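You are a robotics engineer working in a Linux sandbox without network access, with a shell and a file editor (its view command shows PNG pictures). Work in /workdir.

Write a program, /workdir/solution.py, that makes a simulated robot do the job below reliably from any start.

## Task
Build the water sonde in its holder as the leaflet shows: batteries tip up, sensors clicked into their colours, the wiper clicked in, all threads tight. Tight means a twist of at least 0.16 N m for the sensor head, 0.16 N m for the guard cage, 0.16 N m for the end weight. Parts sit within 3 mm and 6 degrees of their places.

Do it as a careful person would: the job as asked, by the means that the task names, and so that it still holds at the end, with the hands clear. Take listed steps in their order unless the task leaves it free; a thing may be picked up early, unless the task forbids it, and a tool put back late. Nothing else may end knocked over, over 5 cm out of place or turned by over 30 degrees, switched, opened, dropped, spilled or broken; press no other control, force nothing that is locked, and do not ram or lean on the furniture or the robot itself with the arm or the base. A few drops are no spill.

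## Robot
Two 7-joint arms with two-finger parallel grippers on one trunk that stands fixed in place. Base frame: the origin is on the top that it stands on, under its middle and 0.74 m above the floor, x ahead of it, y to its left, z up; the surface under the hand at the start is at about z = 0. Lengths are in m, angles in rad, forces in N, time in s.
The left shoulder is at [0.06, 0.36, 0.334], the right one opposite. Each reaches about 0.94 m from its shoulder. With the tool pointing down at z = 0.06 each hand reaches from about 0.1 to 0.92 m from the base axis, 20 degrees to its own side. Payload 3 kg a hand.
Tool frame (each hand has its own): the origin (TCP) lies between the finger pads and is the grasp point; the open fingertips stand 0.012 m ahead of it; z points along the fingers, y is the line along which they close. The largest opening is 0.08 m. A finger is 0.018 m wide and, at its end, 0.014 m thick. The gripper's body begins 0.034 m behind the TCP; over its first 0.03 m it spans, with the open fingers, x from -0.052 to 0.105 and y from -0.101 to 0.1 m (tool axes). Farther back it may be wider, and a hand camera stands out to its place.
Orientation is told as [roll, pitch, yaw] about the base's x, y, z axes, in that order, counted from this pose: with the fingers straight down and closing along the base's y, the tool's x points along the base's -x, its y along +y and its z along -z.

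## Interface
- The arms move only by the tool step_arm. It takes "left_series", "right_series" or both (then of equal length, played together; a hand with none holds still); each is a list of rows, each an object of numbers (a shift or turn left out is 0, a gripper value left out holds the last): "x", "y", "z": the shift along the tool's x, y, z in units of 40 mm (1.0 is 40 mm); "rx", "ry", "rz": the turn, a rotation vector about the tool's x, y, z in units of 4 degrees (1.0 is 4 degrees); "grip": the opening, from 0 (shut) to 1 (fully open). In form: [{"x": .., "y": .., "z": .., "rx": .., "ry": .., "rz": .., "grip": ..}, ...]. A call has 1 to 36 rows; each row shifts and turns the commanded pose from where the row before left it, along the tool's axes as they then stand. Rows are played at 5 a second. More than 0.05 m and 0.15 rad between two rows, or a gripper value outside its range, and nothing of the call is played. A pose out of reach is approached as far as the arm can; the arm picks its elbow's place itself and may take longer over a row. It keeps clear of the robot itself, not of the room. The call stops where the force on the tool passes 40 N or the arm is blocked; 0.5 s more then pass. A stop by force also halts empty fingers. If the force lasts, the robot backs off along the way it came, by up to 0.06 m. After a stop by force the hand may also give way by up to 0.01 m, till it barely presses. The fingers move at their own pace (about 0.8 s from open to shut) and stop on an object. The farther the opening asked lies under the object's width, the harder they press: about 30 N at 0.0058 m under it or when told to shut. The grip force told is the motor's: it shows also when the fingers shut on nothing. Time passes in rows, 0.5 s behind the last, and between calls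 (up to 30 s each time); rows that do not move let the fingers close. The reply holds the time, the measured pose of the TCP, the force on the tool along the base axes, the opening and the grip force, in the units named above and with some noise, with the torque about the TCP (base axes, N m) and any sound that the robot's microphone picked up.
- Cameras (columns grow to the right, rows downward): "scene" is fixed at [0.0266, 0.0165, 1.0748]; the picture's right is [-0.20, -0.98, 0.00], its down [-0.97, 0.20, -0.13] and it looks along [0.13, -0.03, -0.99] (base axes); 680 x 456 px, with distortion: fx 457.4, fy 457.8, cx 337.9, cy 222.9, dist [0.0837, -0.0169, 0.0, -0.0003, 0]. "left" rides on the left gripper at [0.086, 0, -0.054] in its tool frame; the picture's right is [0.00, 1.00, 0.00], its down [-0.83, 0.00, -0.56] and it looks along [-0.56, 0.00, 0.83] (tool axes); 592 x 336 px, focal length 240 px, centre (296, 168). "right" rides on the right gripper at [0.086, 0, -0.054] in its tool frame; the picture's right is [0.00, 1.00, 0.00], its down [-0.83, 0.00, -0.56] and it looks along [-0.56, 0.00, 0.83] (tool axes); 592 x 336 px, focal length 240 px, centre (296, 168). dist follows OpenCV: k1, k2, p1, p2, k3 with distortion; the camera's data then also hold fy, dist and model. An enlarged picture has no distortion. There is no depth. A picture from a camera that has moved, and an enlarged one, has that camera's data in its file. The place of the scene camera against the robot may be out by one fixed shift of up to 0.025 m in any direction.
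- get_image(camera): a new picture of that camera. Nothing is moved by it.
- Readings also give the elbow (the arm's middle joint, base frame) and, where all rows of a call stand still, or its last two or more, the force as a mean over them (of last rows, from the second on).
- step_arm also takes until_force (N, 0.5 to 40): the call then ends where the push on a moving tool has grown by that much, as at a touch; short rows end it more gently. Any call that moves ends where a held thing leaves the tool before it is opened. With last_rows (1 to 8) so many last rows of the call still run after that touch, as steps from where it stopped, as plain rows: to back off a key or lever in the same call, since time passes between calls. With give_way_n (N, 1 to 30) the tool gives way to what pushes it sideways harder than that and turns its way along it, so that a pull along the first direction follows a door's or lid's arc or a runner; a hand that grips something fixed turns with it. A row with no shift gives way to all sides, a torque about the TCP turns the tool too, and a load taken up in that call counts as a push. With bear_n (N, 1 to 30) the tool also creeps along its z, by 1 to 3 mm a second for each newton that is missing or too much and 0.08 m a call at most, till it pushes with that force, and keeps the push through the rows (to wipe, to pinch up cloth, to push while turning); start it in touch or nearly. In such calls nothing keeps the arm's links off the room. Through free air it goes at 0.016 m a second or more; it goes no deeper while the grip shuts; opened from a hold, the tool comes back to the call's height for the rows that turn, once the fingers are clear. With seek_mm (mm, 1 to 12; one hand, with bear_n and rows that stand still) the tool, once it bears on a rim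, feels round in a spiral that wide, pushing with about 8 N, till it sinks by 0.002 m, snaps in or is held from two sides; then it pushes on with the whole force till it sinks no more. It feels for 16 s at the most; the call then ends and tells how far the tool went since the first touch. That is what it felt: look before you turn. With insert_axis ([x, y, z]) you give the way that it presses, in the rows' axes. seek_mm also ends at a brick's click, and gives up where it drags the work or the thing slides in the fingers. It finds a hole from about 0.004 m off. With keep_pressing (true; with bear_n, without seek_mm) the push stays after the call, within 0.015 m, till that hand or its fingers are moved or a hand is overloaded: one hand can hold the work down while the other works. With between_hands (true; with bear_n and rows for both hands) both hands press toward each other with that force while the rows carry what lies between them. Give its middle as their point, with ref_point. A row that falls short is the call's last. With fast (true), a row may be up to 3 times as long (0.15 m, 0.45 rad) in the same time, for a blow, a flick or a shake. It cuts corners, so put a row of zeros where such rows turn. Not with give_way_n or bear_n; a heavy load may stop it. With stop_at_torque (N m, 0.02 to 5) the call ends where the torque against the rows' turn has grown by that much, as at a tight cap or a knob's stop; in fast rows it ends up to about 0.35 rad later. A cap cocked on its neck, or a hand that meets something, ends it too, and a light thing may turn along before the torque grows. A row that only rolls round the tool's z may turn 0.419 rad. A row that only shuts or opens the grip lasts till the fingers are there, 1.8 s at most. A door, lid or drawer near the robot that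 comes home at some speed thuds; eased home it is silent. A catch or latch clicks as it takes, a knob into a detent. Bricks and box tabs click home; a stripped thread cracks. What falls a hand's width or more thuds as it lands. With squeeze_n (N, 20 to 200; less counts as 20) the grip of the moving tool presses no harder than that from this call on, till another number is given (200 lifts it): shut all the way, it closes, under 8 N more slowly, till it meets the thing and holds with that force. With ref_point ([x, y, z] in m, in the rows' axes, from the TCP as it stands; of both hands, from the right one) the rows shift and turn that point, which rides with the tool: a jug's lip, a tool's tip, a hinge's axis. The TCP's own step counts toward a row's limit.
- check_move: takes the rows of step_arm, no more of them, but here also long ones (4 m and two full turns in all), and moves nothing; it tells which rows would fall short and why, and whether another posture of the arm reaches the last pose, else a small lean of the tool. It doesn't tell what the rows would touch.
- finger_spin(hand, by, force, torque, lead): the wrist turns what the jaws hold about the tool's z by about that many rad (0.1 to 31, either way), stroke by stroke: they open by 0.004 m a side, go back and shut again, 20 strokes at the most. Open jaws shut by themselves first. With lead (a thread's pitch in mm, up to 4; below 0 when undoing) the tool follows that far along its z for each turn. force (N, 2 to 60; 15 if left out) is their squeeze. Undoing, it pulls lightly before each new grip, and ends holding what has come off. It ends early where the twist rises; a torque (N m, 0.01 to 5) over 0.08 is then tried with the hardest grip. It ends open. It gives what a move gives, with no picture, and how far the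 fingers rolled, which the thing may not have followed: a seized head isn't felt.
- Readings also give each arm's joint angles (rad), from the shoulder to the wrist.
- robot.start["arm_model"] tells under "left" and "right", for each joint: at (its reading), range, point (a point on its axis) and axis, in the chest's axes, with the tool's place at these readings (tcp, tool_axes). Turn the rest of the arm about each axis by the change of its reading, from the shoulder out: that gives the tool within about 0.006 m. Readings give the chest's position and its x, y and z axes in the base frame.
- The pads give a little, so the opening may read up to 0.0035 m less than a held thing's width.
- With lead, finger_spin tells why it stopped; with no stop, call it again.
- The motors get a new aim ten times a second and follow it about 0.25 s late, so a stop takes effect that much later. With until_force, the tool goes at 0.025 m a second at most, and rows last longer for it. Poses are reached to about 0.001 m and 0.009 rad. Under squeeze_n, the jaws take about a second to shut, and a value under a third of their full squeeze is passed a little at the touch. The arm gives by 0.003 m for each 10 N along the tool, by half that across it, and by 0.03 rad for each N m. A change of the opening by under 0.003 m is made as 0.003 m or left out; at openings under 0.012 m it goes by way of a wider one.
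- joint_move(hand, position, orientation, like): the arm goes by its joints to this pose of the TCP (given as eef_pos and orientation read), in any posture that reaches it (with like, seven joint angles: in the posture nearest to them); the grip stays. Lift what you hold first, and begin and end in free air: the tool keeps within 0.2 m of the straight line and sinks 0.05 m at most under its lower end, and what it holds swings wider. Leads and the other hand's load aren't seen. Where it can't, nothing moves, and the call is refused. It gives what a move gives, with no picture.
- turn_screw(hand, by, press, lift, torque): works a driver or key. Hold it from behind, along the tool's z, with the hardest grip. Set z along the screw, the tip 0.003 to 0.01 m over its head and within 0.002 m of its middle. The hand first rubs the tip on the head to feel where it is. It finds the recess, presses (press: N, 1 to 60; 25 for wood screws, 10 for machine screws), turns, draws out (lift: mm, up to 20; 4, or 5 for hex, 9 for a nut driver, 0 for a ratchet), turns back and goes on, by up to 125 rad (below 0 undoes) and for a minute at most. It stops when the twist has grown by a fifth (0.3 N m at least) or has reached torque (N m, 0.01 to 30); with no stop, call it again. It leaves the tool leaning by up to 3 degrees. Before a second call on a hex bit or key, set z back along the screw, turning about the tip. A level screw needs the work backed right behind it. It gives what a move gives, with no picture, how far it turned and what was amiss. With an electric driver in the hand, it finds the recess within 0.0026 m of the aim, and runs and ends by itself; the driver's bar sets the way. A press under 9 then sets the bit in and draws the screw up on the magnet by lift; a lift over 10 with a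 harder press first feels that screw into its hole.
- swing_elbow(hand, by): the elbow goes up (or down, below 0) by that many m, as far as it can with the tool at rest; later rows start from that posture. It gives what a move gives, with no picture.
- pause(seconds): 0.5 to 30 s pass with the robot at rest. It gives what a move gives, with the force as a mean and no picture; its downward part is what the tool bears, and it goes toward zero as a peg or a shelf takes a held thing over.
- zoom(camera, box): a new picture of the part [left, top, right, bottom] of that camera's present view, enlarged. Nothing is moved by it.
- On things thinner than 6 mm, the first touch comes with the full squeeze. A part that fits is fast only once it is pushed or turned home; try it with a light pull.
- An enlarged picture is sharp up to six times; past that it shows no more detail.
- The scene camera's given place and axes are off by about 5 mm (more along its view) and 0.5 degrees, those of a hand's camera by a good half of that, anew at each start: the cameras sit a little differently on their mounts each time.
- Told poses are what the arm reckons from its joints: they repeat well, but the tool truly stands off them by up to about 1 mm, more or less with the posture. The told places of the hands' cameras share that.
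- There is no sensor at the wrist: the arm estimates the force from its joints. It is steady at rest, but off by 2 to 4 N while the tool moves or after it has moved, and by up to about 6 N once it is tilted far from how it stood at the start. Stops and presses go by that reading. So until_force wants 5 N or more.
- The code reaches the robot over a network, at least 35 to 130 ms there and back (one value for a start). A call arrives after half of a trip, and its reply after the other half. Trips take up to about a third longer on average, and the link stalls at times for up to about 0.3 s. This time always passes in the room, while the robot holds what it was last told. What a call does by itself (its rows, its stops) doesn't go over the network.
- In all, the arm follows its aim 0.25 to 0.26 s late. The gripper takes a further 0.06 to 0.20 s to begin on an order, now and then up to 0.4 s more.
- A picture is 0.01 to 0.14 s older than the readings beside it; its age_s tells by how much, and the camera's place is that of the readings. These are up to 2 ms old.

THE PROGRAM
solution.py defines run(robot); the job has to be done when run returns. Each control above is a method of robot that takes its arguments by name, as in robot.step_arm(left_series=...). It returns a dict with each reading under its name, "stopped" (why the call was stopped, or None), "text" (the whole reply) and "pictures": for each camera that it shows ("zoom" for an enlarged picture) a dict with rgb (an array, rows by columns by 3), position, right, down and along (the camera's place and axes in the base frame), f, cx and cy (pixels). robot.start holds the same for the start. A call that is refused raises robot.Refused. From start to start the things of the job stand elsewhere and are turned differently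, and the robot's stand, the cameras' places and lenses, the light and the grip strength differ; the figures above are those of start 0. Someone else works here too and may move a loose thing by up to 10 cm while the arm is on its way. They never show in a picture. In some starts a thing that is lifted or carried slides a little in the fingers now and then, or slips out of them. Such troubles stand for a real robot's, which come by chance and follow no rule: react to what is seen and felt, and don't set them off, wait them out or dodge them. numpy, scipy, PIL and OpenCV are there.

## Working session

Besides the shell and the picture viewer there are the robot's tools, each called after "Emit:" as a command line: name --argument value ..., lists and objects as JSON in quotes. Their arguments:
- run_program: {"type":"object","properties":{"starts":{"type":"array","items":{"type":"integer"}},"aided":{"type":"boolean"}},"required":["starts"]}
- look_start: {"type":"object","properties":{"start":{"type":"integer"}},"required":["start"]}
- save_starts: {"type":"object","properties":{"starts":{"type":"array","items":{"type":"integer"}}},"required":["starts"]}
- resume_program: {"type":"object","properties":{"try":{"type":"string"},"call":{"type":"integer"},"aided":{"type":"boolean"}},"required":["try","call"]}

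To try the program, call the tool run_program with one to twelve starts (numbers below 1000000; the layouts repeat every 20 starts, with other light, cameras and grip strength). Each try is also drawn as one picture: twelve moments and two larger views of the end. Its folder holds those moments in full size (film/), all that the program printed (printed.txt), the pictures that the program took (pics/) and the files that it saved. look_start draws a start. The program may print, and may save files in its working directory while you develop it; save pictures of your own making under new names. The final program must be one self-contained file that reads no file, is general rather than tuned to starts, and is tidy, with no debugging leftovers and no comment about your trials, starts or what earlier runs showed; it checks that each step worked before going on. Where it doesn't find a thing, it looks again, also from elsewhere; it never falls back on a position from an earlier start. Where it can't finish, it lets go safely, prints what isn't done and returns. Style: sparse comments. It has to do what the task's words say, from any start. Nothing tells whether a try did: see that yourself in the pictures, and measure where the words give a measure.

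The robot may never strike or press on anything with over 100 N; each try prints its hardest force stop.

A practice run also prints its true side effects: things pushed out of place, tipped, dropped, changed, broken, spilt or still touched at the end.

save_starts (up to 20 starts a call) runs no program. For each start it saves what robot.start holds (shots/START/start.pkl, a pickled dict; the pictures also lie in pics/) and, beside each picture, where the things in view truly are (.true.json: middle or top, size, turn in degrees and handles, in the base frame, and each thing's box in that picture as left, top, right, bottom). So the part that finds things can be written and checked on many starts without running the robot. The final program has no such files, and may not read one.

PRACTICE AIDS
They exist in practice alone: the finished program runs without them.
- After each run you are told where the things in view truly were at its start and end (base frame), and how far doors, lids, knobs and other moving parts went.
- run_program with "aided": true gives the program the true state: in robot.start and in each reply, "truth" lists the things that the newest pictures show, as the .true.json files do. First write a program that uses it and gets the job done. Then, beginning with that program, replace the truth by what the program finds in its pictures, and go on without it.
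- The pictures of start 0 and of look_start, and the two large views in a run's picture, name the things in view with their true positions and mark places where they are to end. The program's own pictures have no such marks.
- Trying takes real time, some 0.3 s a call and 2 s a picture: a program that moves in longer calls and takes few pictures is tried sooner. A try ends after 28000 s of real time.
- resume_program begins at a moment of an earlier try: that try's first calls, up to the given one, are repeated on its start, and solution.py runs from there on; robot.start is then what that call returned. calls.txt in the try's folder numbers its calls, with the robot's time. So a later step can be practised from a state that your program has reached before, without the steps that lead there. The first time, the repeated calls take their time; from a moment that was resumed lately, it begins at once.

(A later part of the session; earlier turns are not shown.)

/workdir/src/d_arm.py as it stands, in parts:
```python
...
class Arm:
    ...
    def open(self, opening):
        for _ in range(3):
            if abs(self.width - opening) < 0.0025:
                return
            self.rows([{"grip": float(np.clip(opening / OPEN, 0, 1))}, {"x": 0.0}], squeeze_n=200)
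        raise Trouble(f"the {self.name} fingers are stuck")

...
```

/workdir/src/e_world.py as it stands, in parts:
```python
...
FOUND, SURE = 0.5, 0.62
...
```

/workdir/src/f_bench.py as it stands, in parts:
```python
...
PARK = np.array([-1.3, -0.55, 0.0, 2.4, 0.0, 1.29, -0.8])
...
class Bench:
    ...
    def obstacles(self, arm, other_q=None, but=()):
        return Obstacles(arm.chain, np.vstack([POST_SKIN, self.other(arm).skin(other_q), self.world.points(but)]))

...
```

```bash
cd /workdir && cat src/e_world.py src/f_bench.py
```

```text
# ---------------------------------------------------------------- the things on the table

TABLE_MIDDLE, TABLE_HALF = np.array([0.42, 0.0]), np.array([0.41, 0.68])
FOUND, SURE = 0.5, 0.62


@dataclass(eq=False)
class Thing:
    name: str
    kind: Kind
    carrier: "Thing" = None  # what it is built onto
    seats: tuple = ()        # its possible places in the carrier's frame, in mm
    joint: str = "push"      # or "click" or "thread"
    pose: Pose = None        # None while it is not found
    hold: Pose = None        # its pose in the tool's frame while a hand has it
    seat: Pose = None        # the seat that it was put in
    lost_at: np.ndarray = None
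    upset: bool = False      # it may have fallen over
    built: bool = False

    def lose(self, upset=False):
        self.lost_at, self.upset = self.middle, self.upset or upset
        self.pose = self.seat = None

    @property
    def offsets(self):
        """How far from its axis the TCP may hold it, so that the fingers miss its neighbours in the sonde."""
        return (0.003, -0.003) if norm(self.seats[0][:2]) > 0 else (0.0,)

    @property
    def middle(self):
        return self.pose(self.kind.middle)

    @property
    def skin(self):
        return self.pose(self.kind.skin)


def spins(kind, period):
    count = max(1, int(np.ceil(period * kind.size / (2 * kind.step))))
    return [turn(Z * period * k / count) for k in range(count)]


def standing(kind, floor=0.0, end=1):
    r = np.eye(3) if end > 0 else turn(X * np.pi)
    return [Pose(Z * (floor + (end < 0) * kind.length), spin @ r) for spin in spins(kind, kind.period)]


def lying(kind, floor=0.0):
    if not kind.lying:
        return []
    low, high = np.array(kind.lying) * MM
    r = turn(X * np.arccos((high - low) / kind.length))
    return [Pose(Z * (floor + low), spin @ r) for spin in spins(kind, 2 * np.pi)]


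def cued(view, kind, places, height):
    """The places round which the kind's cue colour shows."""
    cue = np.uint8(view.odds[LOOKS[kind.cue]].reshape(view.hidden.shape) > 128) & (1 - view.hidden)
    apart = cv2.distanceTransform(1 - cv2.morphologyEx(cue, cv2.MORPH_OPEN, np.ones((3, 3), np.uint8)), cv2.DIST_L2, 3)
    spots = places * [1, 1, 0] + Z * height
    depth = view.eye.local(spots)[:, 2]
    return places[(apart.ravel()[view.cells(spots)[:, 0]] * depth / view.f < 0.7 * kind.size) & (depth > 0.03)
                  & (abs(view.project(spots) - view.size / 2) < view.size / 2).all(1)]


def find_leaflet(views):
    """The leaflet's face, by the line that it draws on the mat with its foot and its flanks."""
    front = np.outer(np.linspace(-0.2, 0.2, 20), Y)
    flanks = np.array([[0, y, z] for y in (-0.21, 0.21) for z in np.linspace(0.01, 0.1, 8)]) @ LEAFLET_LEAN.T
    rim, outward = np.vstack([front, flanks]), np.vstack([np.tile(-X, (20, 1)), np.sign(flanks) * Y * 2])
    mats = [np.where(view.hidden.ravel(), np.nan, view.odds[LOOKS["mat"]] / np.float32(255)) for view in views]
    pose, score = upright(np.append(TABLE_MIDDLE, 0)), 0.0
    for reach, step, yaws in ((0.55, 0.014, np.arange(-0.36, 0.37, 0.06)), (0.024, 0.004, np.arange(-0.06, 0.061, 0.015))):
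        places, fits = grid_round(pose.p, reach, step), []
        for r in (turn(Z * yaw) @ pose.r for yaw in yaws):
            steps = [mat[view.cells(places, (rim + step * outward) @ r.T)] - mat[view.cells(places, (rim - step * outward) @ r.T)]
                     for view, mat in zip(views, mats)]
            scores = np.nan_to_num(np.fmax.reduce(steps)).mean(1)
            fits.append((scores.max(), Pose(places[scores.argmax()], r)))
        score, pose = max(fits, key=lambda fit: fit[0])
    return score, Pose(pose.p, pose.r @ LEAFLET_LEAN)


class World:
    """What is known of the table."""

    def __init__(self):
        self.leaflet, self.holder = Thing("leaflet", LEAFLET), Thing("holder", HOLDER)
        self.blocks = [Thing("block", BLOCKS[1]) for _ in range(2)]
        self.housing = Thing("battery housing", HOUSING, self.holder, [8 * Z])
        self.capsule = Thing("drying capsule", CAPSULE, self.housing, [40 * Z])
        self.batteries = [Thing("battery", BATTERY, self.housing, CELL_HOLES + 40 * Z) for _ in CELL_HOLES]
        self.head = Thing("sensor head", HEAD, self.housing, [62.4 * Z], "thread")
        self.sensors = [Thing(colour + " sensor", kind, self.head, [hole + 46.9 * Z], "click")
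                        for colour, kind, hole in zip(SENSOR_COLOURS, SENSORS, SENSOR_HOLES)]
        self.wiper = Thing("wiper", WIPER, self.head, [46.9 * Z], "click")
        self.cage = Thing("guard cage", CAGE, self.head, [46.6 * Z], "thread")
        self.weight = Thing("end weight", WEIGHT, self.cage, [90.8 * Z], "thread")
        self.parts = [self.housing, self.capsule, *self.batteries, self.head, *self.sensors, self.wiper, self.cage, self.weight]
        self.things = [self.leaflet, self.holder, *self.blocks, self.head, self.housing, self.cage, self.weight,
                       self.capsule, *self.sensors, *self.batteries, self.wiper]

    def placed(self, but=()):
        return [t for t in self.things if t.pose is not None and t.hold is None and t not in but]

    def sonde(self):
        return [self.holder] + [part for part in self.parts if part.seat is not None]

    def free_seats(self, part):
        taken = [other.seat.p for other in self.sonde() if other.kind is part.kind and other is not part]
        return [seat * MM for seat in part.seats if all(norm(seat * MM - p) > MM for p in taken)]

    def shift(self, thing, pose):
        """Corrects a thing's pose, and those of all that is built onto it."""
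        change, thing.pose = pose @ thing.pose.inverse(), pose
        for part in self.sonde():
            if part.carrier is thing:
                self.shift(part, change @ part.pose)

    @contextmanager
    def at_turn_of(self, part):
        """Within this, things stand as they will when it is the part's turn."""
        earlier = [(other, other.pose) for other in self.parts[:self.parts.index(part)] if other.seat is None]
        for other, _ in earlier:
            other.seat = Pose(self.free_seats(other)[0])
            other.pose = other.carrier.pose @ other.seat
        try:
            yield
        finally:
            for other, pose in earlier:
                other.seat, other.pose = None, pose

    def block_under(self, point):
        return next((b for b in self.blocks if b.pose is not None and self.covers(b, point[None])[0]), None)

    @staticmethod
    def covers(support, places):
        return (abs(support.pose.local(places))[:, :2] < support.kind.bodies[0].half[:2]).all(1)

    def hide(self, view, things):
        for thing in things:
            if thing not in self.blocks:
                view.hide(thing.skin[::2], 0.002)

    def find(self, view, thing, middle, reach, anyhow=True):
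        """The best fit (score, pose) of a thing within reach of a point: resting as it usually does, or anyhow."""
        kind = thing.kind
        places = grid_round(middle * [1, 1, 0], reach, kind.step)
        places = places[(abs(places[:, :2] - TABLE_MIDDLE) < TABLE_HALF).all(1)]
        rests = []
        for block in (b for b in self.blocks if b.pose is not None and b is not thing):
            over, top = self.covers(block, places), block.kind.length
            if kind is CAPSULE or kind in SENSORS:
                rests.append((standing(kind, HOLE_FLOOR), places[over], top))
            if kind.lying and kind.size < 0.06:
                rests.append((lying(kind, top), places[over], top))
            places = places[~over]
        rests += [(standing(kind, 0.0, end), places, -1) for end in kind.stands] + [(lying(kind), places, -1)]
        alike = reach > 0.05 and kind in (WIPER, CAGE, WEIGHT)
        bare = view.without([b.skin for b in self.blocks if b.pose is not None]) if alike else view
        fits = [(0.0, None)]
        for poses, places, cut in rests:
            if poses and len(places) and (anyhow or self.usual(kind, poses[0], cut)):
                seen = bare if cut < 0 else view
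                places = cued(seen, kind, places, poses[0](kind.middle)[2])
                fits += search(seen, kind, poses, places, kind.step, cut) if len(places) else []
        return max(fits, key=lambda fit: fit[0])

    @staticmethod
    def usual(kind, pose, cut):
        return abs(pose.axis[2]) < 0.5 and cut < 0 if kind in (WIPER, CAGE) else pose.axis[2] > 0.5

    def best(self, views, thing, middle=None, reach=0.7, anyhow=True):
        """The best fit (score, pose) in any of the views. The usual rests come first unless the thing was upset."""
        if thing is self.leaflet:
            return find_leaflet(views)
        for every in [True] if thing.upset else [False, True][:1 + anyhow]:
            score, pose = max((self.find(view, thing, view.eye.p if middle is None else middle, reach, every) for view in views),
                              key=lambda fit: fit[0])
            if score > SURE:
                break
        return score, pose

    def spot(self, views, things):
        """Looks over whole views for these things. Returns those that are missing or in doubt."""
        for thing in things:
            thing.pose = None
        views, doubtful = [view.without([]) for view in views], []
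        for view in views:
            self.hide(view, self.placed())
        for anyhow, least in ((False, SURE), (True, FOUND)):
            for thing in (t for t in self.things if t in things and t.pose is None):
                score, pose = self.best(views, thing, anyhow=anyhow)
                doubtful += [thing] * (anyhow and (score < SURE or not thing.upset))
                if score > least:
                    thing.pose = pose
                    for view in views:
                        self.hide(view, [thing])
                    if thing is self.capsule and (block := self.block_under(thing.middle)):
                        block.kind = BLOCKS[0]
        return doubtful

    def points(self, but=()):
        """Points on all that stands on the table, on the shelf room behind the leaflet and on the wall."""
        if self.leaflet.pose is None:
            return Box((400, -600, 0), (900, 600, 280), "any").skin(0.03)
        foot = upright(self.leaflet.pose.p, self.leaflet.pose.yaw)
        back = foot(Pose([0.193, 0, 0], LEAFLET_LEAN.T)(LEAFLET.skin[::4]))
        behind = skin_of([Box((130, -700, 0), (240, 700, 140), "any"), Box((240, -900, 0), (240, 900, 900), "any")], 0.03)
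        return np.vstack([back, behind + X * foot.p[0]] + [thing.skin for thing in self.placed(but)])


# ---------------------------------------------------------------- moving about and looking

PARK = np.array([-1.3, -0.55, 0.0, 2.4, 0.0, 1.29, -0.8])
POST_SKIN = skin_of(POST, 0.01)
# Places of a hand's camera for a view of the table: x, y toward the hand's own side, z, and the hand's yaw.
LOOKOUTS = [(0.3, 0.27, 0.65, 0.0), (0.45, 0.05, 0.55, np.pi), (0.35, 0.52, 0.55, 0.0), (0.45, 0.35, 0.55, np.pi / 2)]
TILES = [(left, top, left + 240, top + 136) for left in (58, 294) for top in (0, 132)]


def viewpoint(point, yaw, height):
    """A pose with the fingers down at that height, from which the hand's camera has the point well in view."""
    pose = from_above([point[0], point[1], height], yaw)
    return pose.moved(pose.r[:, 0] * (0.53 * (height + 0.054 - point[2]) - 0.086))


def fit_mount(world, views):
    """The holder's pose, and the error that these views of it share."""
    fits = [(view, *world.find(view, world.holder, world.holder.middle, 0.03)) for view in views]
    fits = [(view, pose) for view, score, pose in fits if score > FOUND]
    if len(fits) < 3:
        raise Trouble("the holder was not seen from enough sides")
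    rates = np.vstack([np.hstack([np.eye(2), -view.eye.r[:2]]) for view, _ in fits])
    solution = np.linalg.lstsq(rates, np.hstack([pose.p[:2] for _, pose in fits]), rcond=0.05)[0]
    shift = Pose(solution[2:])
    for view in views:
        view.eye = view.eye @ shift
    pose = Pose(np.append(solution[:2], 0), fits[0][1].r)
    pose, share, mount = fit_edges(views, HOLDER, pose, [3, 3, 0, 0, 0, 3], reach=4, mount_slack=[4] * 3 + [0.6] * 3)
    if share < 0.4:
        raise Trouble("the views of the holder disagree")
    return pose, shift @ mount


class Bench:
    """The two arms at the table."""

    def __init__(self, robot):
        self.link, self.world = Link(robot), World()
        self.arms = self.link.arms

    def other(self, arm):
        return self.arms[1 - self.arms.index(arm)]

    def obstacles(self, arm, other_q=None, but=()):
        return Obstacles(arm.chain, np.vstack([POST_SKIN, self.other(arm).skin(other_q), self.world.points(but)]))

    def travel(self, arm, q):
        """Takes the arm to a posture, round whatever is in the way."""
        banned = []
        while len(banned) < 6:
            way = self.obstacles(arm).route(arm.q, q, arm.width, arm.load, banned)
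            if way is None:
                break
            try:
                for step in way:
                    leg = arm.q, step
                    arm.swing_to(step)
                self.link.call("pause", seconds=0.5)
                return
            except Refused:
                banned.append(leg)
        arm.dead_ends.append(q)
        raise Trouble(f"the {arm.name} arm finds no way")

    def park(self, arm):
        if norm(arm.pose.p - arm.chain.pose(PARK).p) > 0.03:
            self.travel(arm, PARK)

    def visit(self, arm, poses):
        """Goes to the handiest of these poses in free air. Returns whether one could be reached."""
        q, _ = arm.chain.postures(poses)
        if len(q):
            q = q[self.obstacles(arm).slack(q, arm.width, arm.load) > 0.015]
        if len(q):
            self.travel(arm, q[(arm.chain.strain(q) + 0.2 * abs(q - arm.q).max(1)).argmin()])
        return len(q) > 0

    def overview(self, arm, lookout):
        """A view of the table from a lookout, or None."""
        x, y, z, yaw = lookout
        eye = np.array([x, y * np.sign(arm.chain.shoulder[1]), z])
        axes = [from_above(eye, yaw + aside).r @ turn(Y * np.radians(20)) for aside in (0.0, 0.15, -0.15)]
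        if not self.visit(arm, [Pose(eye - r @ self.link.mounts[arm.name].p, r) for r in axes]):
            return None
        view = table_view([arm.zoom(box) for box in TILES])
        for solid in POST[:3]:
            view.hide(solid.skin(1.0))
        for each in self.arms:
            view.hide(ARM_BASE[0].skin(1.0) + each.chain.shoulder * [1, 1, 0])
        return view

    def calibrate(self, arm):
        """Finds how the hand's camera sits on its mount, from views of the holder on all sides."""
        holder, views = self.world.holder, []
        for yaw, height in ((-np.pi, 0.24), (-np.pi, 0.14), (-np.pi / 2, 0.14), (0, 0.14), (0, 0.24), (np.pi / 2, 0.24)):
            if self.visit(arm, [viewpoint(holder.middle, yaw + aside, height) for aside in (0, 0.3, -0.3)]):
                views.append(arm.look(holder.skin))
                views[-1].screens += [(t.kind.bodies, t.pose) for t in self.world.placed([holder])]
        holder.pose, mount = fit_mount(self.world, views)
        arm.mount = arm.mount @ mount

    def survey(self, things, rounds=1):
        """Looks over the table for these things, from at least so many lookouts and from more while one is in doubt."""
        views = []
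        for number, lookout in enumerate(LOOKOUTS, 1):
            for arm in self.arms:
                with suppress(Trouble):
                    if self.world.leaflet.pose is not None:
                        self.park(self.other(arm))
                    views += filter(None, [self.overview(arm, lookout)])
            if views and number >= min(rounds, len(LOOKOUTS)):
                things = self.world.spot(views, things)
                if not things or number > 1 and all(thing.pose is not None for thing in things):
                    return

    def search(self, part, rounds):
        """Finds a part that is not where it was: first near that place, then anywhere."""
        world = self.world
        for yaw in (0, np.pi / 2, -np.pi / 2)[:2 * (part.lost_at is not None)]:
            arm = self.arms[int(part.lost_at[1] < 0)]
            self.park(self.other(arm))
            middle = part.lost_at * [1, 1, 0]
            if self.visit(arm, [viewpoint(middle, yaw + aside, 0.33) for aside in (0, 0.5, -0.5, np.pi)]):
                view = arm.look(middle + circle(8) * 0.15)
                view.hide(POST[0].skin(1.0))
                world.hide(view, world.placed())
                score, pose = world.best([view], part, middle, 0.14)
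                if score > SURE:
                    part.pose = pose
                    return
        self.survey(world.blocks + [other for other in world.parts if other.seat is None], rounds)
        if part.pose is None:
            raise Trouble(f"the {part.name} is nowhere to be seen")
```

```bash
cd /workdir && cat src/g_plan.py
```

```text
# ---------------------------------------------------------------- planning grasps

RISE, DETOUR = 0.095, 3.0
YAWS = np.arange(24) * np.pi / 12
ORIGIN = Pose(np.zeros(3))
# Leans of the tool about its x and y in degrees, from the plainest grasps to the last resorts.
LEANS = [sorted({(a * x, b * y) for x, y in tier for a in (1, -1) for b in (1, -1)})
         for tier in ([(0, 0)], [(0, 12)], [(0, 22), (15, 0)], [(0, 32), (15, 15), (25, 0)], [(0, 42), (25, 15), (20, 30)])]


@dataclass
class Way:
    """A straight move of a tool from free air to where it works."""
    start: Pose
    end: Pose
    opening: float
    cost: float = 0.0
    hold: Pose = None
    seat: Pose = None
    arm: Arm = None
    q: np.ndarray = None     # the posture at the start

    @property
    def poses(self):
        return [self.start.moved((self.end.p - self.start.p) * t) for t in np.linspace(0, 1, 5)]


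def clear_of(points, ways, back=0.0):
    """The ways on which the hand keeps clear of these points at their end, or so far before it."""
    if not ways:
        return []
    p = np.array([way.end.p + back * unit(way.start.p - way.end.p) for way in ways])
    return list(itertools.compress(ways, hand_slack(p, np.array([way.end.r for way in ways]), ways[0].opening, points) > 0))


def passable(arm, obstacles, ways, load=None):
    """The ways that the arm can take, with their postures, the best first."""
    if not (ways := clear_of(obstacles.points, ways)):
        return []
    q, index = arm.chain.postures([way.start for way in ways])
    last, slack = obstacles.follow(q, [ways[k].poses for k in index], ways[0].opening, load)
    costs = np.maximum(arm.chain.strain(q), arm.chain.strain(last)) + 0.03 * abs(q - arm.q).max(1)
    costs += 60 * np.maximum(0.012 - slack, 0) + sum(2.0 * (abs(q - dead)[:, :4].max(1) < 0.3) for dead in arm.dead_ends)
    found = [replace(ways[k], arm=arm, q=q[i], cost=ways[k].cost + costs[i]) for i, k in enumerate(index) if slack[i] > 0]
    return sorted(found, key=lambda way: way.cost)


def held_width(kind, hold):
    """The part's width between the pads; 0 if they would barely meet it."""
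    heights = np.arange(0, kind.length, MM / 2)
    x, _, z = hold(np.outer(heights, Z)).T
    between = heights[(abs(x) < 0.007) & (z > -0.008) & (z < 0.0095)]
    return kind.width(between[2], between[-3]) if len(between) > 5 else 0.0


def by_top(hold):
    return hold.axis[2] < -0.7 and abs(hold.axis[1]) < 0.1


def grasps(kind, pose, offset=0.0, lean=(0, 0), gap=0.02):
    """Ways down to a part that rests at this pose: to its upper end if it stands, else to its side."""
    if abs(pose.axis[2]) > 0.7:
        at = kind.grip if pose.axis[2] > 0 else min(kind.sides[0] * MM, 0.02)
        spots = [(pose, at, pose.yaw + yaw, 0.0) for yaw in (YAWS[::12] if kind is WIPER else YAWS)] * (lean[0] == 0)
    else:
        ends = [pose] + [pose @ Pose(Z * kind.length, DOWN)] * (kind is CAGE)
        spots = [(end, side * MM, np.arctan2(end.axis[1], end.axis[0]) + about, 0.1 * about + 0.05 * k)
                 for end in ends for k, side in enumerate(kind.sides) for about in (0, np.pi)]
    skin, leaning = pose(kind.skin), Pose(X * offset, turn(np.radians([*lean, 0])))
    floor, ways = max(skin[:, 2].min(), 0.0) + 0.0012, []
    for shallow in (0.0, 0.004, 0.008):
        for end, at, yaw, cost in spots:
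            tool = from_above(end(Z * at), yaw) @ leaning
            low = tool(skin_of(hand_solids(min(kind.width(at, at) + gap, OPEN))[:2], 1.0))[:, 2].min()
            tool = tool.moved(-max((floor - low) / -tool.axis[2], shallow) * tool.axis)
            hold = tool.inverse() @ end
            if not kind.period:
                across = unit(np.cross(Y, hold.axis))
                hold.r = np.array([across, np.cross(hold.axis, across), hold.axis]).T
            if width := held_width(kind, hold):
                cost += 0.015 * norm(lean) + 25 * max(0.02 - gap, 0)
                ways.append(Way(tool.moved(Z * RISE), tool, min(width + gap, OPEN), cost, hold))
        if ways := clear_of(skin, clear_of(skin, ways), 0.015):
            break
    return ways


def takings(kind, hold, offset=0.0):
    """Ways for a second hand to the top of a part that the first has by this hold, in the part's frame."""
    ways = [replace(way, start=way.end.moved(0.055 * Z)) for way in grasps(kind, ORIGIN, offset, gap=0.026)]
    return clear_of(hold.local(skin_of(hand_solids(held_width(kind, hold) + 0.012), 0.008)), ways)


class Planner(Bench):
    def plan_pick(self, part, any_hold=False):
        """The best way to pick the part up, and the style of that grasp."""
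        rooms = [(arm, self.obstacles(arm, PARK, [part])) for arm in self.arms]
        offsets = part.offsets if part.pose.axis[2] > 0.7 and not any_hold else (0.0,)
        plans = []
        for leans, gap in itertools.product(LEANS, (0.02, 0.009)):
            for (arm, obstacles), offset, lean in itertools.product(rooms, offsets, leans):
                for way in passable(arm, obstacles, grasps(part.kind, part.pose, offset, lean, gap))[:6]:
                    sequel = 0.0 if any_hold else self.sequel(arm, part, way.hold)
                    plans.append((replace(way, cost=way.cost + sequel), (offset, lean, gap)))
                    if sequel < DETOUR:
                        break
            if any(way.cost < (0.6 if any_hold else 1.1) for way, _ in plans):
                break
        if all(way.cost == np.inf for way, _ in plans):
            raise Trouble(f"no hand can get at the {part.name}")
        return min(plans, key=lambda plan: plan[0].cost)

    def sequel(self, arm, part, hold):
        """The cost of what follows a grasp: putting the part in, handing it over, or moving it to take it anew."""
        if entry := self.plan_entry(arm, part, hold):
            return entry.cost
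        if takings(part.kind, hold):
            return 0.5
        return DETOUR if part.seat is None and self.world.block_under(part.middle) is None else np.inf

    def pick_cost(self, part, any_hold=False):
        with suppress(Trouble):
            return self.plan_pick(part, any_hold)[0].cost
        return np.inf

    def plan_entry(self, arm, part, hold):
        """The best way to put a part that is held like this into a seat, or None. A cell may be let go early."""
        if not by_top(hold):
            return None
        kind, carrier = part.kind, part.carrier.pose
        obstacles = self.obstacles(arm, PARK, [part])
        top = max(thing.skin[:, 2].max() for thing in self.world.sonde() if thing is not part)
        yaws = np.arange(0, 6, kind.period) if kind in (HOUSING, WIPER) else YAWS
        for early in (0.0, 0.008, 0.017) if kind in (BATTERY, CAPSULE) else (0.0,):
            ways = []
            for point, yaw in itertools.product(self.world.free_seats(part), yaws):
                seat = upright(point, yaw)
                end = carrier @ seat @ hold.inverse()
                camera_outside = end.r[:, 0] @ carrier.r @ unit(point * [1, 1, 0])
                ways.append(Way(end.moved(Z * max(top + 0.018 - carrier(point)[2], 0.045)), end.moved(Z * early),
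                                held_width(kind, hold) + 0.007, 50 * early - 0.2 * camera_outside, hold, seat))
            for way in passable(arm, obstacles, ways):
                return way
        return None

    def plan_touch(self, arm, part):
        """A way for the fingertips onto the top of a seated part."""
        kind, carrier = part.kind, part.carrier.pose
        home = carrier @ part.seat
        spot = home(Z * (kind.length + 0.012)) + 0.004 * carrier.r @ unit(part.seat.p * [1, 1, 0])
        rise, opening = part.pose.p[2] - home.p[2] + 0.014, 0.04 * (kind.width(0, kind.length) > 0.04)
        ways = [Way(from_above(spot + Z * rise, yaw), from_above(spot, yaw), opening) for yaw in carrier.yaw + YAWS]
        for way in passable(arm, self.obstacles(arm, PARK, [part] + [part.carrier] * (kind is WEIGHT)), ways)[:1]:
            return way
        raise Trouble(f"the {arm.name} hand cannot get at the seated {part.name}")

    def plan_strokes(self, part):
        """A way onto a part that rests on its thread, and the angle through which the wrist is free to roll there."""
        point, plans = (part.carrier.pose @ part.seat)(Z * (part.kind.grip + 0.0015)), []
        opening = part.kind.width(0, part.kind.length) + 0.014
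        for arm in self.arms:
            chain, obstacles = arm.chain, self.obstacles(arm, PARK)
            rolls = spaced(chain.low[6] + 0.2, chain.high[6] - 0.2, 0.12)
            for q in chain.postures([from_above(point, 0.0)])[0]:
                rolls = rolls[::int(np.sign((rolls[1] - rolls[0]) * chain.forward(q)[3][0, 6] @ -Z))]
                turned = np.column_stack([np.tile(q[:6], (len(rolls), 1)), rolls])
                free = obstacles.slack(turned, opening) > 0
                run = max((list(run) for ok, run in itertools.groupby(range(len(rolls)), free.__getitem__) if ok), key=len, default=[])
                if len(run) > 4:
                    end = chain.pose(turned[run[0]])
                    start = end.moved(Z * 0.05)
                    above, sound = chain.solve([start], turned[run[0]])
                    sweep = abs(rolls[run[-1]] - rolls[run[0]])
                    if sound[0] and obstacles.slack(above, opening)[0] > 0:
                        cost = chain.strain(turned[len(rolls) // 2]) + 0.1 * abs(above[0, :6] - arm.q[:6]).max() + 3 / sweep
                        plans.append((Way(start, end, opening, cost, arm=arm, q=above[0]), sweep))
        if not plans:
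            raise Trouble(f"no hand has room to turn the {part.name}")
        return min(plans, key=lambda plan: plan[0].cost)

    def plan_handover(self, giver, part):
        """The giver's posture for a handover in free air, and the taker's way."""
        taker, kind = self.other(giver), part.kind
        options = [ways for offset in part.offsets if (ways := takings(kind, part.hold, offset))]
        options = [(entry.cost, ways) for ways in options if (entry := self.plan_entry(taker, part, ways[0].hold))]
        if not options:
            raise Trouble(f"the {taker.name} hand cannot take over the {part.name}")
        ways, side = min(options, key=lambda option: option[0])[1], np.sign(taker.chain.shoulder[1])
        axes = [turn(Z * bearing) @ turn(X * -side * tilt) for tilt in (0.5, 0.9, 1.3) for bearing in (0, 0.6, -0.6)]
        poses = [Pose(np.array(middle) - r @ kind.middle, r @ turn(Z * roll)) for r in axes for roll in YAWS[::3]
                 for middle in itertools.product((0.28, 0.4), (-0.22, 0.0, 0.22), (0.18, 0.26, 0.36))]
        poses = [pose for pose in poses if (pose.r @ part.hold.r.T)[:, 2] @ (side * Y - Z) > 0.5]
        q, index = giver.chain.postures([pose @ part.hold.inverse() for pose in poses])
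        costs = giver.chain.strain(q) + np.array([2 * poses[k].p[2] + 0.3 * angle(poses[k].axis, Z) for k in index])
        room, plans, tried = self.obstacles(giver, PARK), [], set()
        for i in np.argsort(costs):
            pose, tool = poses[index[i]], giver.chain.pose(q[i])
            if index[i] in tried or room.slack(q[i][None], giver.width + 0.012, giver.load, 0.09)[0] < 0.015:
                continue
            tried.add(index[i])
            placed = [replace(way, start=pose @ way.start, end=pose @ way.end) for way in ways[::1 + len(ways) // 12]]
            for way in passable(taker, self.obstacles(taker, q[i]), placed)[:1]:
                there = taker.chain.solve([way.end], way.q)[0][0]
                out = Way(tool, tool.moved(-0.06 * tool.axis), giver.width + 0.012)
                if self.obstacles(giver, there).follow(q[i][None], [out.poses], out.opening)[1][0] > 0:
                    plans.append((costs[i] + way.cost, q[i], way))
            if len(plans) > 5 or len(tried) > 60:
                break
        if not plans:
            raise Trouble(f"the hands find no room to pass the {part.name}")
        return min(plans, key=lambda plan: plan[0])[1:]

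    def rests(self, arm, part):
        """Ways to put the held part down on a roomy part of the table: upright if held by its top, else as it rested."""
        obstacles, ways = self.obstacles(arm, PARK), []
        axes = swing(part.hold.axis, Z) if by_top(part.hold) else part.pose.r @ part.hold.r.T
        solid = np.vstack([part.hold(part.kind.skin), skin_of(hand_solids(arm.width), 1.0)])
        spots = np.array(list(itertools.product(spaced(0.24, 0.56, 0.04), spaced(-0.45, 0.45, 0.05), [0.02])))
        shoulders = np.min([np.linalg.norm((spots - each.chain.shoulder)[:, :2], axis=1) for each in self.arms], 0)
        rooms = np.minimum(obstacles.all.query(spots)[0], 0.11) - 0.6 * np.maximum(0.35 - shoulders, 0)
        for k, yaw in itertools.product(np.argsort(-rooms)[:16], YAWS[::3]):
            r = turn(Z * yaw) @ axes
            end = Pose((spots[k] - r @ arm.load.mean(0)) * [1, 1, 0] - Z * (solid @ r[2]).min(), r)
            ways.append(Way(end.moved(Z * RISE), end.moved(Z * MM), min(arm.width + 0.014, OPEN), -10 * rooms[k]))
        return passable(arm, obstacles, ways, arm.load)

    def plan_detour(self, arm, part):
        """A way to put the held part down where a good hold can be had when its turn comes."""
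        plans = []
        for way in self.rests(arm, part)[:80:8]:
            with self.world.at_turn_of(part):
                plans.append((self.pick_cost(replace(part, pose=way.end.moved(-Z * MM) @ part.hold, hold=None)), way))
            if plans[-1][0] < 1.1:
                break
        if all(cost >= DETOUR for cost, _ in plans):
            raise Trouble(f"there is no better place for the {part.name}")
        return min(plans, key=lambda plan: plan[0])[1]

    def crowded(self):
        """The parts beside the holder that will be hard to get at once the sonde stands there, with that cost."""
        world, costs = self.world, {}
        for part in world.placed(world.sonde()):
            if part in world.parts[1:] and not world.block_under(part.middle) and norm(part.middle - world.holder.middle) < 0.2:
                with world.at_turn_of(part):
                    costs[part] = self.pick_cost(part)
        return {part: cost for part, cost in costs.items() if cost > 1.8}
```

```bash
cd /workdir && cat src/h_job.py; cat dev/hooks.py dev/build.py
```

```text
# ---------------------------------------------------------------- the job

TOUCH, PRESS = 8, 20         # N
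TWIST = 0.55                 # N m as read; the reading may be 0.15 too high
PLAY = 0.0018                # how far from its seat's height a part may be felt


def fit_held(views, arm, part):
    """Measures how a part sits between the fingers, where it may have slid."""
    kind, tool, fits = part.kind, arm.pose, []
    slack = [0.8, 0.3, 2.5, 0.4, 2, 3 * (kind.period > 0)] if by_top(part.hold) else [2.5, 1, 2, 3 * (kind.period > 0), 3, 1]
    for slide, tilt in [(0, 0)] + list(itertools.product((0, 0.005), (0, 0.1, -0.1)))[1:]:
        guess = (tool @ part.hold).moved(-slide * Z).turned(turn(tool.r[:, 1] * tilt), tool.p)
        pose, share, _ = fit_edges(views, kind, guess, slack, frame=tool)
        fits.append((share + 0.04 * (slide == tilt == 0), pose))
    part.hold = tool.inverse() @ max(fits, key=lambda fit: fit[0])[1]


def read_rings(view, pose):
    """The sensor head's pose with the turn that its coloured rings show."""
    rings = [(hole + circle(16) * 6.4) * MM + Z * HEAD.length for hole in SENSOR_HOLES]
    fits = []
    for turned in (pose @ upright(0 * Z, yaw) for yaw in np.arange(90) * np.pi / 45):
        fits.append((np.mean([view.odds[LOOKS[colour]][view.cells(turned(ring))] for colour, ring in zip(SENSOR_COLOURS, rings)]), turned))
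    score, pose = max(fits, key=lambda fit: fit[0])
    if score < 0.3 * 255:
        raise Trouble("the colours of the sensor head are not clear")
    return pose


class Job(Planner):
    def prepare(self):
        world = self.world
        for arm in self.arms:
            arm.go(arm.pose.moved(Z * max(0.42 - arm.pose.p[2], 0.01)), 0.04)
        self.survey([world.leaflet, world.holder])
        if world.leaflet.pose is None or world.holder.pose is None:
            raise Trouble("the holder and the leaflet were not both found")
        for arm in self.arms:
            self.park(self.other(arm))
            self.calibrate(arm)
        self.survey([thing for thing in world.things if thing is not world.holder])

    def approach(self, way):
        """Brings an arm to the start of a way."""
        arm = way.arm
        if self.other(arm).part is None:
            self.park(self.other(arm))
        self.travel(arm, way.q)
        arm.way = way
        if arm.part is None:
            arm.open(way.opening)
        return arm

    @staticmethod
    def leave(arm):
        """Takes the hand back out the way it came in."""
        out = unit(arm.way.start.p - arm.way.end.p)
        if (left := (arm.way.start.p - arm.pose.p) @ out) > 0.002:
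            arm.move(arm.aim.moved(out * left), 0.012)
        arm.way = None

    def look(self, arm, points, but=()):
        view = arm.look(points)
        view.screens += [(t.kind.bodies, t.pose) for t in self.world.placed(but) if norm(t.middle - points.mean(0)) < 0.2]
        return view

    # ---- picking up

    def locate(self, arm, part):
        """Measures a loose part under the hand."""
        view = self.look(arm, np.vstack([part.skin[::9] + 0.025 * side for side in circle(4)]), [part])
        score, pose = self.world.best([view], part, part.middle, 0.025)
        if score < FOUND:
            part.lose()
            raise Trouble(f"the {part.name} is not where it was")
        turns = part.kind.period > 0 or abs(pose.axis[2]) < 0.7
        yaws = YAWS[:6] if part.kind is HOUSING and abs(pose.axis[2]) > 0.7 else [0.0]
        fits = [fit_edges([view], part.kind, pose @ upright(0 * Z, yaw), [2, 2, 0, 0, 0, 5 * turns]) for yaw in yaws]
        part.pose = max(fits, key=lambda fit: fit[1])[0]

    def seize(self, arm, part, way):
        """Goes in to a grasp and shuts the fingers on the part."""
        arm.go(way.end.moved(unit(way.start.p - way.end.p) * norm(arm.way.start.p - arm.way.end.p)))
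        arm.way = way
        arm.move(way.end, 0.005, until_force=TOUCH)
        if norm(arm.pose.p - way.end.p) > 0.003:
            raise Trouble(f"something is in the way to the {part.name}")
        arm.close()
        if not -0.004 < arm.width - held_width(part.kind, way.hold) < 0.002:
            raise Trouble(f"the fingers missed the {part.name}")

    def fetch(self, part, any_hold=False):
        """Picks the part up. Returns the arm."""
        for _ in range(3):
            way, style = self.plan_pick(part, any_hold)
            arm = self.approach(way)
            if part.seat is None:
                self.locate(arm, part)
            near = [new for new in grasps(part.kind, part.pose, *style) if norm(new.end.p - way.end.p) < 0.012
                    and norm(rotvec(new.end.r.T @ way.end.r)) < 0.14 and new.hold.axis @ way.hold.axis > 0.9]
            if near and self.obstacles(arm, but=[part]).follow(arm.q[None], [near[0].poses], near[0].opening)[1][0] > 0:
                self.seize(arm, part, near[0])
                arm.part, part.hold, part.seat = part, near[0].hold, None
                part.pose = arm.pose @ part.hold
                self.leave(arm)
                return arm
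        raise Trouble(f"the {part.name} keeps moving")

    def put_down(self, way):
        arm = self.approach(way)
        arm.move(way.end.moved(-0.004 * Z), 0.003, until_force=TOUCH - 2)
        part = arm.disown()
        part.upset |= part.pose.axis[2] > 0.7 and 1 not in part.kind.stands
        arm.open(way.opening)
        self.leave(arm)

    def make_room(self, crowded):
        """Moves parts away from the holder while that is still easy."""
        for part, later in list(crowded.items()):
            if part.pose is not None and part.seat is None and self.pick_cost(part, True) + 1 < min(later, DETOUR):
                del crowded[part]
                try:
                    self.put_down(self.plan_detour(self.fetch(part, True), part))
                except Trouble:
                    self.withdraw()
                    self.empty_hands()

    def ready(self, part):
        """Gets the part into a hand in such a way that it can go in. Returns the way in."""
        for _ in range(4):
            if part.hold is None:
                self.fetch(part)
            arm = next(arm for arm in self.arms if arm.part is part)
            if way := self.plan_entry(arm, part, part.hold):
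                return way
            if takings(part.kind, part.hold):
                self.hand_over(arm, part)
            else:
                self.put_down(self.plan_detour(arm, part))
        raise Trouble(f"the {part.name} cannot be brought to its place")

    def hand_over(self, giver, part):
        q, way = self.plan_handover(giver, part)
        self.park(way.arm)
        self.travel(giver, q)
        taker = self.approach(way)
        skin = giver.pose(giver.load)
        views = [taker.look(skin), giver.look(skin)]
        for view, arm in zip(views, (giver, taker)):
            view.screens.append((hand_solids(arm.width), arm.pose))
        before = giver.pose @ part.hold
        fit_held(views, giver, part)
        change = giver.pose @ part.hold @ before.inverse()
        self.seize(taker, part, replace(way, start=change @ way.start, end=change @ way.end))
        giver.disown()
        taker.part, part.hold = part, way.hold
        giver.way = Way(giver.aim.moved(-0.06 * giver.aim.axis), giver.aim, giver.width + 0.014)
        giver.open(giver.way.opening)
        self.leave(giver)
        taker.way = None
        self.park(giver)

    # ---- putting in

    def gauge(self, arm, part):
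        """Measures the held part and what it goes onto in one picture."""
        carrier = part.carrier
        view = self.look(arm, np.vstack([arm.pose(arm.load), carrier.skin[::3]]), [carrier])
        view.screens.append((carrier.kind.bodies, carrier.pose))
        fit_held([view], arm, part)
        view.screens[-1] = (part.kind.bodies, arm.pose @ part.hold)
        pose, share, _ = fit_edges([view], carrier.kind, carrier.pose, [1.5, 1.5, 0, 0, 0, 2 * (carrier.kind.period > 0)])
        if share > 0.25:
            self.world.shift(carrier, pose)

    def insert(self, part, way):
        """Lowers the held part into its seat and lets go of it. Returns the arm."""
        arm, carrier = self.approach(way), part.carrier
        mouth = carrier.kind.length - way.seat.p[2]
        early = (way.end @ way.hold).p[2] - (carrier.pose @ way.seat).p[2]
        entered = max(mouth - 0.003, 0.0075)

        def tool(height, aside=0.0):
            return carrier.pose @ way.seat.moved(Z * height + aside * unit(way.seat.p * [1, 1, 0])) @ part.hold.inverse()

        def height():
            return carrier.pose.local((arm.pose @ part.hold).p)[2] - way.seat.p[2]

        self.gauge(arm, part)
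        arm.go(tool(height(), 0.003))
        for attempt in range(3):
            arm.move(tool(mouth + 0.005, 0.003 * (attempt == 0)), 0.005, until_force=TOUCH if attempt == 0 else 40)
            self.gauge(arm, part)
            over = tool(max(height(), mouth + 0.004))
            arm.move(over)
            arm.settle(over)
            arm.move(tool(early - 0.002), 0.0025, until_force=TOUCH)
            if height() > entered and attempt > 0:
                arm.rows([{"x": 0.0}] * 5, bear_n=10, seek_mm=5, insert_axis=(-Z @ arm.pose.r).tolist())
            if height() < entered:
                arm.disown().seat = way.seat
                arm.open(way.opening)
                self.leave(arm)
                return arm
        raise Trouble(f"the {part.name} does not go in")

    def screw(self, part):
        """Turns a part home, stroke by stroke, till it resists."""
        way, sweep = self.plan_strokes(part)
        arm = self.approach(way)
        arm.move(way.end, 0.005, until_force=TOUCH)
        if norm(arm.pose.p - way.end.p) > 0.003:
            raise Trouble(f"something is in the way to the {part.name}")
        first, tight = arm.q[6], False
        for _ in range(int(32 / sweep) + 1):
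            arm.settle(Pose(way.end.p, arm.aim.r))
            arm.close(20)
            arm.move(arm.aim.moved(-0.0015 * Z))
            for _ in range(4):
                if tight or (left := sweep - abs(arm.q[6] - first)) < 0.1:
                    break
                tight = bool(arm.roll(left, stop_at_torque=0.25)["stopped"]) and self.tighten(arm)
            arm.open(way.opening)
            if tight:
                self.leave(arm)
                part.pose = part.carrier.pose @ part.seat
                return arm
            arm.roll(-abs(arm.q[6] - first))
        raise Trouble(f"the {part.name} does not get tight")

    @staticmethod
    def tighten(arm):
        for step in [0.008] * 5 + [0.02] * 4:
            if arm.reading("moment")[2] > TWIST:
                return True
            arm.roll(step)
        return False

    def press_home(self, arm, part):
        """Feels for the top of a seated part with the fingertips, and presses it down unless it is home."""
        way = self.plan_touch(arm, part)
        self.approach(way)
        felt = arm.move(way.end.moved(-0.007 * Z), 0.0025, until_force=TOUCH)["stopped"]
        if felt and (part.joint == "click" or part.joint == "push" and arm.pose.p[2] > way.end.p[2] + PLAY):
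            arm.move(Pose(np.append(arm.aim.p[:2], way.end.p[2] - 0.009), arm.aim.r), 0.0012, until_force=PRESS)
        high = arm.pose.p[2] - way.end.p[2]
        self.leave(arm)
        if not felt:
            part.lose(upset=True)
            raise Trouble(f"the {part.name} is not in its seat")
        part.pose = (part.carrier.pose @ part.seat).moved(Z * max(high, 0) * (high > PLAY))
        if high > PLAY:
            raise Trouble(f"the {part.name} stands {high / MM:.0f} mm too high")

    def inspect_head(self, arm):
        head = self.world.head
        if not self.visit(arm, [viewpoint(head.middle + 0.03 * Z, yaw, 0.22) for yaw in YAWS[::3]]):
            raise Trouble("the sensor head cannot be looked at")
        view = self.look(arm, head.skin, [head])
        head.pose = fit_edges([view], HEAD, read_rings(view, head.pose), [1.5, 1.5, 0, 0, 0, 4])[0]
        head.seat = head.carrier.pose.inverse() @ head.pose

    def build(self, part):
        """Gets one part into its place, starting again from wherever a mishap leaves it."""
        searches = tries_in_hand = 0
        for _ in range(8):
            try:
                if part.pose is None:
                    searches += 1
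                    self.search(part, searches)
                arm = self.insert(part, self.ready(part))
                if part.joint == "thread":
                    arm = self.screw(part)
                self.press_home(arm, part)
                if part is self.world.head:
                    self.inspect_head(arm)
                part.built = True
                return
            except Trouble as trouble:
                print(f"Trying again: {trouble}.")
                self.withdraw()
                tries_in_hand = (tries_in_hand + 1) * (part.hold is not None)
                if tries_in_hand > (0 if 1 in part.kind.stands else 1):
                    self.empty_hands()
        raise Trouble(f"the {part.name} could not be fitted")

    def withdraw(self):
        for arm in sorted(self.arms, key=lambda arm: arm.part is not None):
            for _ in range(2):
                with suppress(Trouble):
                    if arm.way is not None and arm.part is None:
                        arm.open(max(arm.way.opening, arm.width))
                    if arm.way is not None:
                        self.leave(arm)

    def empty_hands(self):
        for arm in self.arms:
            if arm.part is not None:
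                with suppress(Trouble):
                    for way in self.rests(arm, arm.part)[:1]:
                        self.put_down(way)
        self.withdraw()

    def finish(self):
        self.empty_hands()
        for arm in self.arms:
            with suppress(Trouble):
                self.park(arm)


def run(robot):
    job = Job(robot)
    try:
        job.prepare()
        crowded = job.crowded()
        for part in job.world.parts:
            crowded.pop(part, None)
            job.make_room(crowded)
            job.build(part)
    except Trouble as trouble:
        print(f"Stopped: {trouble}.")
    job.finish()
    missing = [part.name for part in job.world.parts if not part.built]
    print("Not done: " + ", ".join(missing) + "." if missing else "The sonde is built.")


# ================= dev hooks =================
import pickle, time, functools, traceback
np.set_printoptions(precision=1, suppress=True, linewidth=200)
_LOG = open('log.txt', 'w'); _FITS = open('fits.pkl', 'wb'); _S = dict(n=0, depth=0, truth=None, pic=0, job=None)
_KN = {'battery housing':HOUSING,'green battery':BATTERY,'drying capsule':CAPSULE,'sensor head':HEAD,'acidity sensor':SENSORS[0],'conductivity sensor':SENSORS[1],'oxygen sensor':SENSORS[2],'turbidity sensor':SENSORS[3],'wiper':WIPER,'guard cage':CAGE,'end weight':WEIGHT}
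def _log(*a):
    j = _S['job']; print(f"[{_S['n']} {j.link.readings['clock'] if j else 0:.0f}s]", *a, file=_LOG, flush=True)
_call = Link.call
def _spy(self, control, **a):
    _S['n'] += 1
    try: r = _call(self, control, **a)
    except Refused as e: _log('REFUSED', control, str(e)[:200]); raise
    if control == 'zoom': _S['truth'] = r.get('truth'); _S['pic'] += 1
    elif control != 'pause':
        h = a.get('hand') or ('left' if 'left_series' in a else 'right')
        rows = a.get(h + '_series', [])
        if r['stopped'] or r.get('heard') or any('rz' in x and len(x) == 1 for x in rows) or 'seek_mm' in a:
            _log('   ', h[0], control, len(rows), {k: v for k, v in a.items() if k in ('until_force','seek_mm','stop_at_torque')} or '', 'p', np.array(r[h+'_eef_pos'])*1e3, 'F', np.array(r[h+'_force']), 'Mz', r[h+'_moment'][2], 'q7', r[h+'_joint angles'][6], 'w', r[h+'_width'], (r['stopped'] or '').replace('the force on the tool changed by as much as','TOUCH').replace('stopped in ','')[:60], r.get('heard') or '')
    return r
Link.call = _spy
def _terr(kind, pose):
    T = [x for x in _S['truth'] or [] if _KN.get(x['name']) is kind]
    if not T: return ''
    m = pose(kind.middle); x = min(T, key=lambda x: norm(m - x['centre']))
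    return f"err {(m - x['centre'])*1e3} tilt {np.degrees(angle(pose.axis, Z)):.1f}/{x['tilt']} yaw {np.degrees(pose.yaw):.0f}/{x['yaw']:.0f}"
def _kname(kind): return next((k for k, v in _KN.items() if v is kind), 'holder')
_fit = fit_edges
def fit_edges(views, kind, pose, slack, frame=None, **k):
    r = _fit(views, kind, pose, slack, frame, **k)
    if not _S.get('quiet'):
        _log('  fit', _S['pic'], _kname(kind), f'{r[1]:.2f} moved', (r[0](kind.middle) - pose(kind.middle))*1e3, _terr(kind, r[0])); _dump(views, kind, pose, r[0])
    else: _S['quiet'].append(round(r[1], 2))
    return r
def _dump(views, kind, before, after, **k):
    names = {id(kk.bodies): n for n, kk in _KN.items()}
    pickle.dump(dict(pic=_S['pic'], kind=_kname(kind), before=(before.p, before.r), after=(after.p, after.r), truth=_S['truth'], **k,
        views=[(v.eye.p, v.eye.r, v.f, v.centre, [([(type(s).__name__, s.centre, s.half) for s in so], p.p, p.r) for so, p in v.screens]) for v in views]), _FITS); _FITS.flush()
_held = fit_held
def fit_held(views, arm, part):
    _S['quiet'] = [0]; b = part.hold
    try: _held(views, arm, part)
    finally: sh = _S.pop('quiet')[1:]
    _log('  held', _S['pic'], part.name, sh[:7], 'hold', part.hold.p*1e3, 'd', (part.hold.p - b.p)*1e3, 'deg', np.degrees(rotvec(part.hold.r @ b.r.T)), _terr(part.kind, arm.pose @ part.hold))
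    _dump(views, part.kind, arm.pose @ b, arm.pose @ part.hold, tool=(arm.pose.p, arm.pose.r))
def _wrap(cls, name, show=None):
    f = getattr(cls, name)
    @functools.wraps(f)
    def g(self, *a, **k):
        t = time.process_time(); arg = ' '.join(getattr(x, 'name', '') for x in a).strip()
        if show is None: _log(name, arg)
        try: r = f(self, *a, **k)
        except Trouble as e:
            if not getattr(e, 'seen', 0): _log('!! TROUBLE in', name, ':', e); e.seen = 1
            raise
        if show: _log(' ', name, arg, show(r), f'cpu {time.process_time()-t:.1f}')
        return r
    setattr(cls, name, g)
def _way(w): return f"{w.arm.name} end {w.end.p*1e3} yaw {np.degrees(np.arctan2(-w.end.r[1,0],-w.end.r[0,0])):.0f} cost {w.cost:.2f} q {w.q}"
for _n in 'build search survey calibrate hand_over screw press_home finish put_down'.split(): _wrap(Job, _n)
for _n in 'fetch insert'.split(): _wrap(Job, _n, False)
_wrap(Job, 'plan_pick', lambda r: _way(r[0]) + str(r[1]))
_wrap(Job, 'plan_strokes', lambda r: _way(r[0]) + f' sweep {r[1]:.1f}')
_wrap(Job, 'plan_handover', lambda r: _way(r[1]) + f' giver {r[0]}')
_wrap(World, 'best', lambda r: f'{r[0]:.2f} ' + ('' if r[1] is None else f'{r[1].p*1e3} up {r[1].axis[2]:.0f}'))
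_init = Job.__init__
def _i(self, robot): _init(self, robot); _S['job'] = self
Job.__init__ = _i
_prep = Job.prepare
def _p(self):
    _prep(self)
    pickle.dump(([(None if t.pose is None else (t.pose.p, t.pose.r), t.kind.length, t.name) for t in self.world.things], self.link.model, [a.q for a in self.arms]), open('world.pkl', 'wb'))
Job.prepare = _p
_run = run
def run(robot):
    try: _run(robot)
    except Exception: _log(traceback.format_exc()); raise
    finally: _log('END cpu', round(time.process_time()))
import glob,sys
s=''.join(open(f).read() for f in sorted(glob.glob('/workdir/src/[a-z]_*.py')))
for extra in sys.argv[1:]: s+=open(f'/workdir/dev/{extra}.py').read()
open('/workdir/solution.py','w').write(s); compile(s,'s','exec'); print(len(s.splitlines()),'lines')
```

```bash
cd /workdir && python3 - <<'E'
import re
def sub(f,a,b):
    s=open(f).read(); assert s.count(a)==1,(f,a,s.count(a)); open(f,'w').write(s.replace(a,b))
sub('src/e_world.py',"""                doubtful += [thing] * (anyhow and (score < SURE or not thing.upset))
""","""                if anyhow and (score < SURE or not thing.upset):
                    doubtful.append(thing)
""")
sub('src/g_plan.py',"chain, obstacles = arm.chain, self.obstacles(arm, PARK)\n","chain, obstacles = arm.chain, self.obstacles(arm, PARK, [part])\n")
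E
cat > dev/ed.py <<'E'
def sub(f,a,b,n=1):
    f='/workdir/'+f; s=open(f).read(); assert s.count(a)==n,(f,a,s.count(a)); open(f,'w').write(s.replace(a,b))
E
grep -n "\] \* (\|\] \* [a-z]*$\|\[:1 + \|\[:2 \* " src/*.py; tail -30 runs/023_start6/log.txt; tail -8 runs/023_start9/log.txt; python3 dev/build.py hooks
```

```text
src/b_shapes.py:62:            run = np.linspace(-0.75, 0.75, int(np.clip(self.half[k] / MM / 2, 2, 14)))[:, None] * direction
src/c_vision.py:137:        self.ground = [LOOKS["mat"]] + [LOOKS["plain"]] * (cut > 0)
src/d_arm.py:166:        shifts += [0.07 * side + Z * rise for side in circle(6) for rise in (0.03, 0.16)] * tight
src/e_world.py:180:        for every in [True] if thing.upset else [False, True][:1 + anyhow]:
src/f_bench.py:15:    return pose.moved(pose.r[:, 0] * (0.53 * (height + 0.054 - point[2]) - 0.086))
src/f_bench.py:121:        for yaw in (0, np.pi / 2, -np.pi / 2)[:2 * (part.lost_at is not None)]:
src/g_plan.py:66:        spots = [(pose, at, pose.yaw + yaw, 0.0) for yaw in (YAWS[::12] if kind is WIPER else YAWS)] * (lean[0] == 0)
src/g_plan.py:68:        ends = [pose] + [pose @ Pose(Z * kind.length, DOWN)] * (kind is CAGE)
src/g_plan.py:155:        for way in passable(arm, self.obstacles(arm, PARK, [part] + [part.carrier] * (kind is WEIGHT)), ways)[:1]:
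[73 96s]   best battery 0.85 [295.7 108.    0. ] up 1 cpu 0.1
[73 96s]   best battery 0.85 [226.7  24.    0. ] up 1 cpu 0.1
[73 96s]   best battery 0.80 [108.9 188.1   0. ] up 1 cpu 0.1
[73 96s]   best battery 0.78 [170.4 328.4   0. ] up 1 cpu 0.1
[73 96s]   best wiper 0.57 [ 249.5 -160.     4.8] up 0 cpu 2.3
[73 96s]   best wiper 0.57 [ 249.5 -160.     4.8] up 0 cpu 6.2
[73 96s] Traceback (most recent call last):
  File "solution.py", line 1911, in run
    try: _run(robot)
         ~~~~^^^^^^^
  File "solution.py", line 1824, in run
    job.prepare()
    ~~~~~~~~~~~^^
  File "solution.py", line 1906, in _p
    _prep(self)
    ~~~~~^^^^^^
  File "solution.py", line 1551, in prepare
    self.survey([thing for thing in world.things if thing is not world.holder])
    ~~~~~~~~~~~^^^^^^^^^^^^^^^^^^^^^^^^^^^^^^^^^^^^^^^^^^^^^^^^^^^^^^^^^^^^^^^^
  File "solution.py", line 1887, in g
    try: r = f(self, *a, **k)
             ~^^^^^^^^^^^^^^^
  File "solution.py", line 1238, in survey
    things = self.world.spot(views, things)
  File "solution.py", line 1108, in spot
    doubtful += [thing] * (anyhow and (score < SURE or not thing.upset))
                ~~~~~~~~^~~~~~~~~~~~~~~~~~~~~~~~~~~~~~~~~~~~~~~~~~~~~~~~
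TypeError: can't multiply sequence by non-int of type 'numpy.bool'

[73 96s] END cpu 18
  File "solution.py", line 1238, in survey
    things = self.world.spot(views, things)
  File "solution.py", line 1108, in spot
    doubtful += [thing] * (anyhow and (score < SURE or not thing.upset))
                ~~~~~~~~^~~~~~~~~~~~~~~~~~~~~~~~~~~~~~~~~~~~~~~~~~~~~~~~
TypeError: can't multiply sequence by non-int of type 'numpy.bool'

[74 96s] END cpu 11
1914 lines
```

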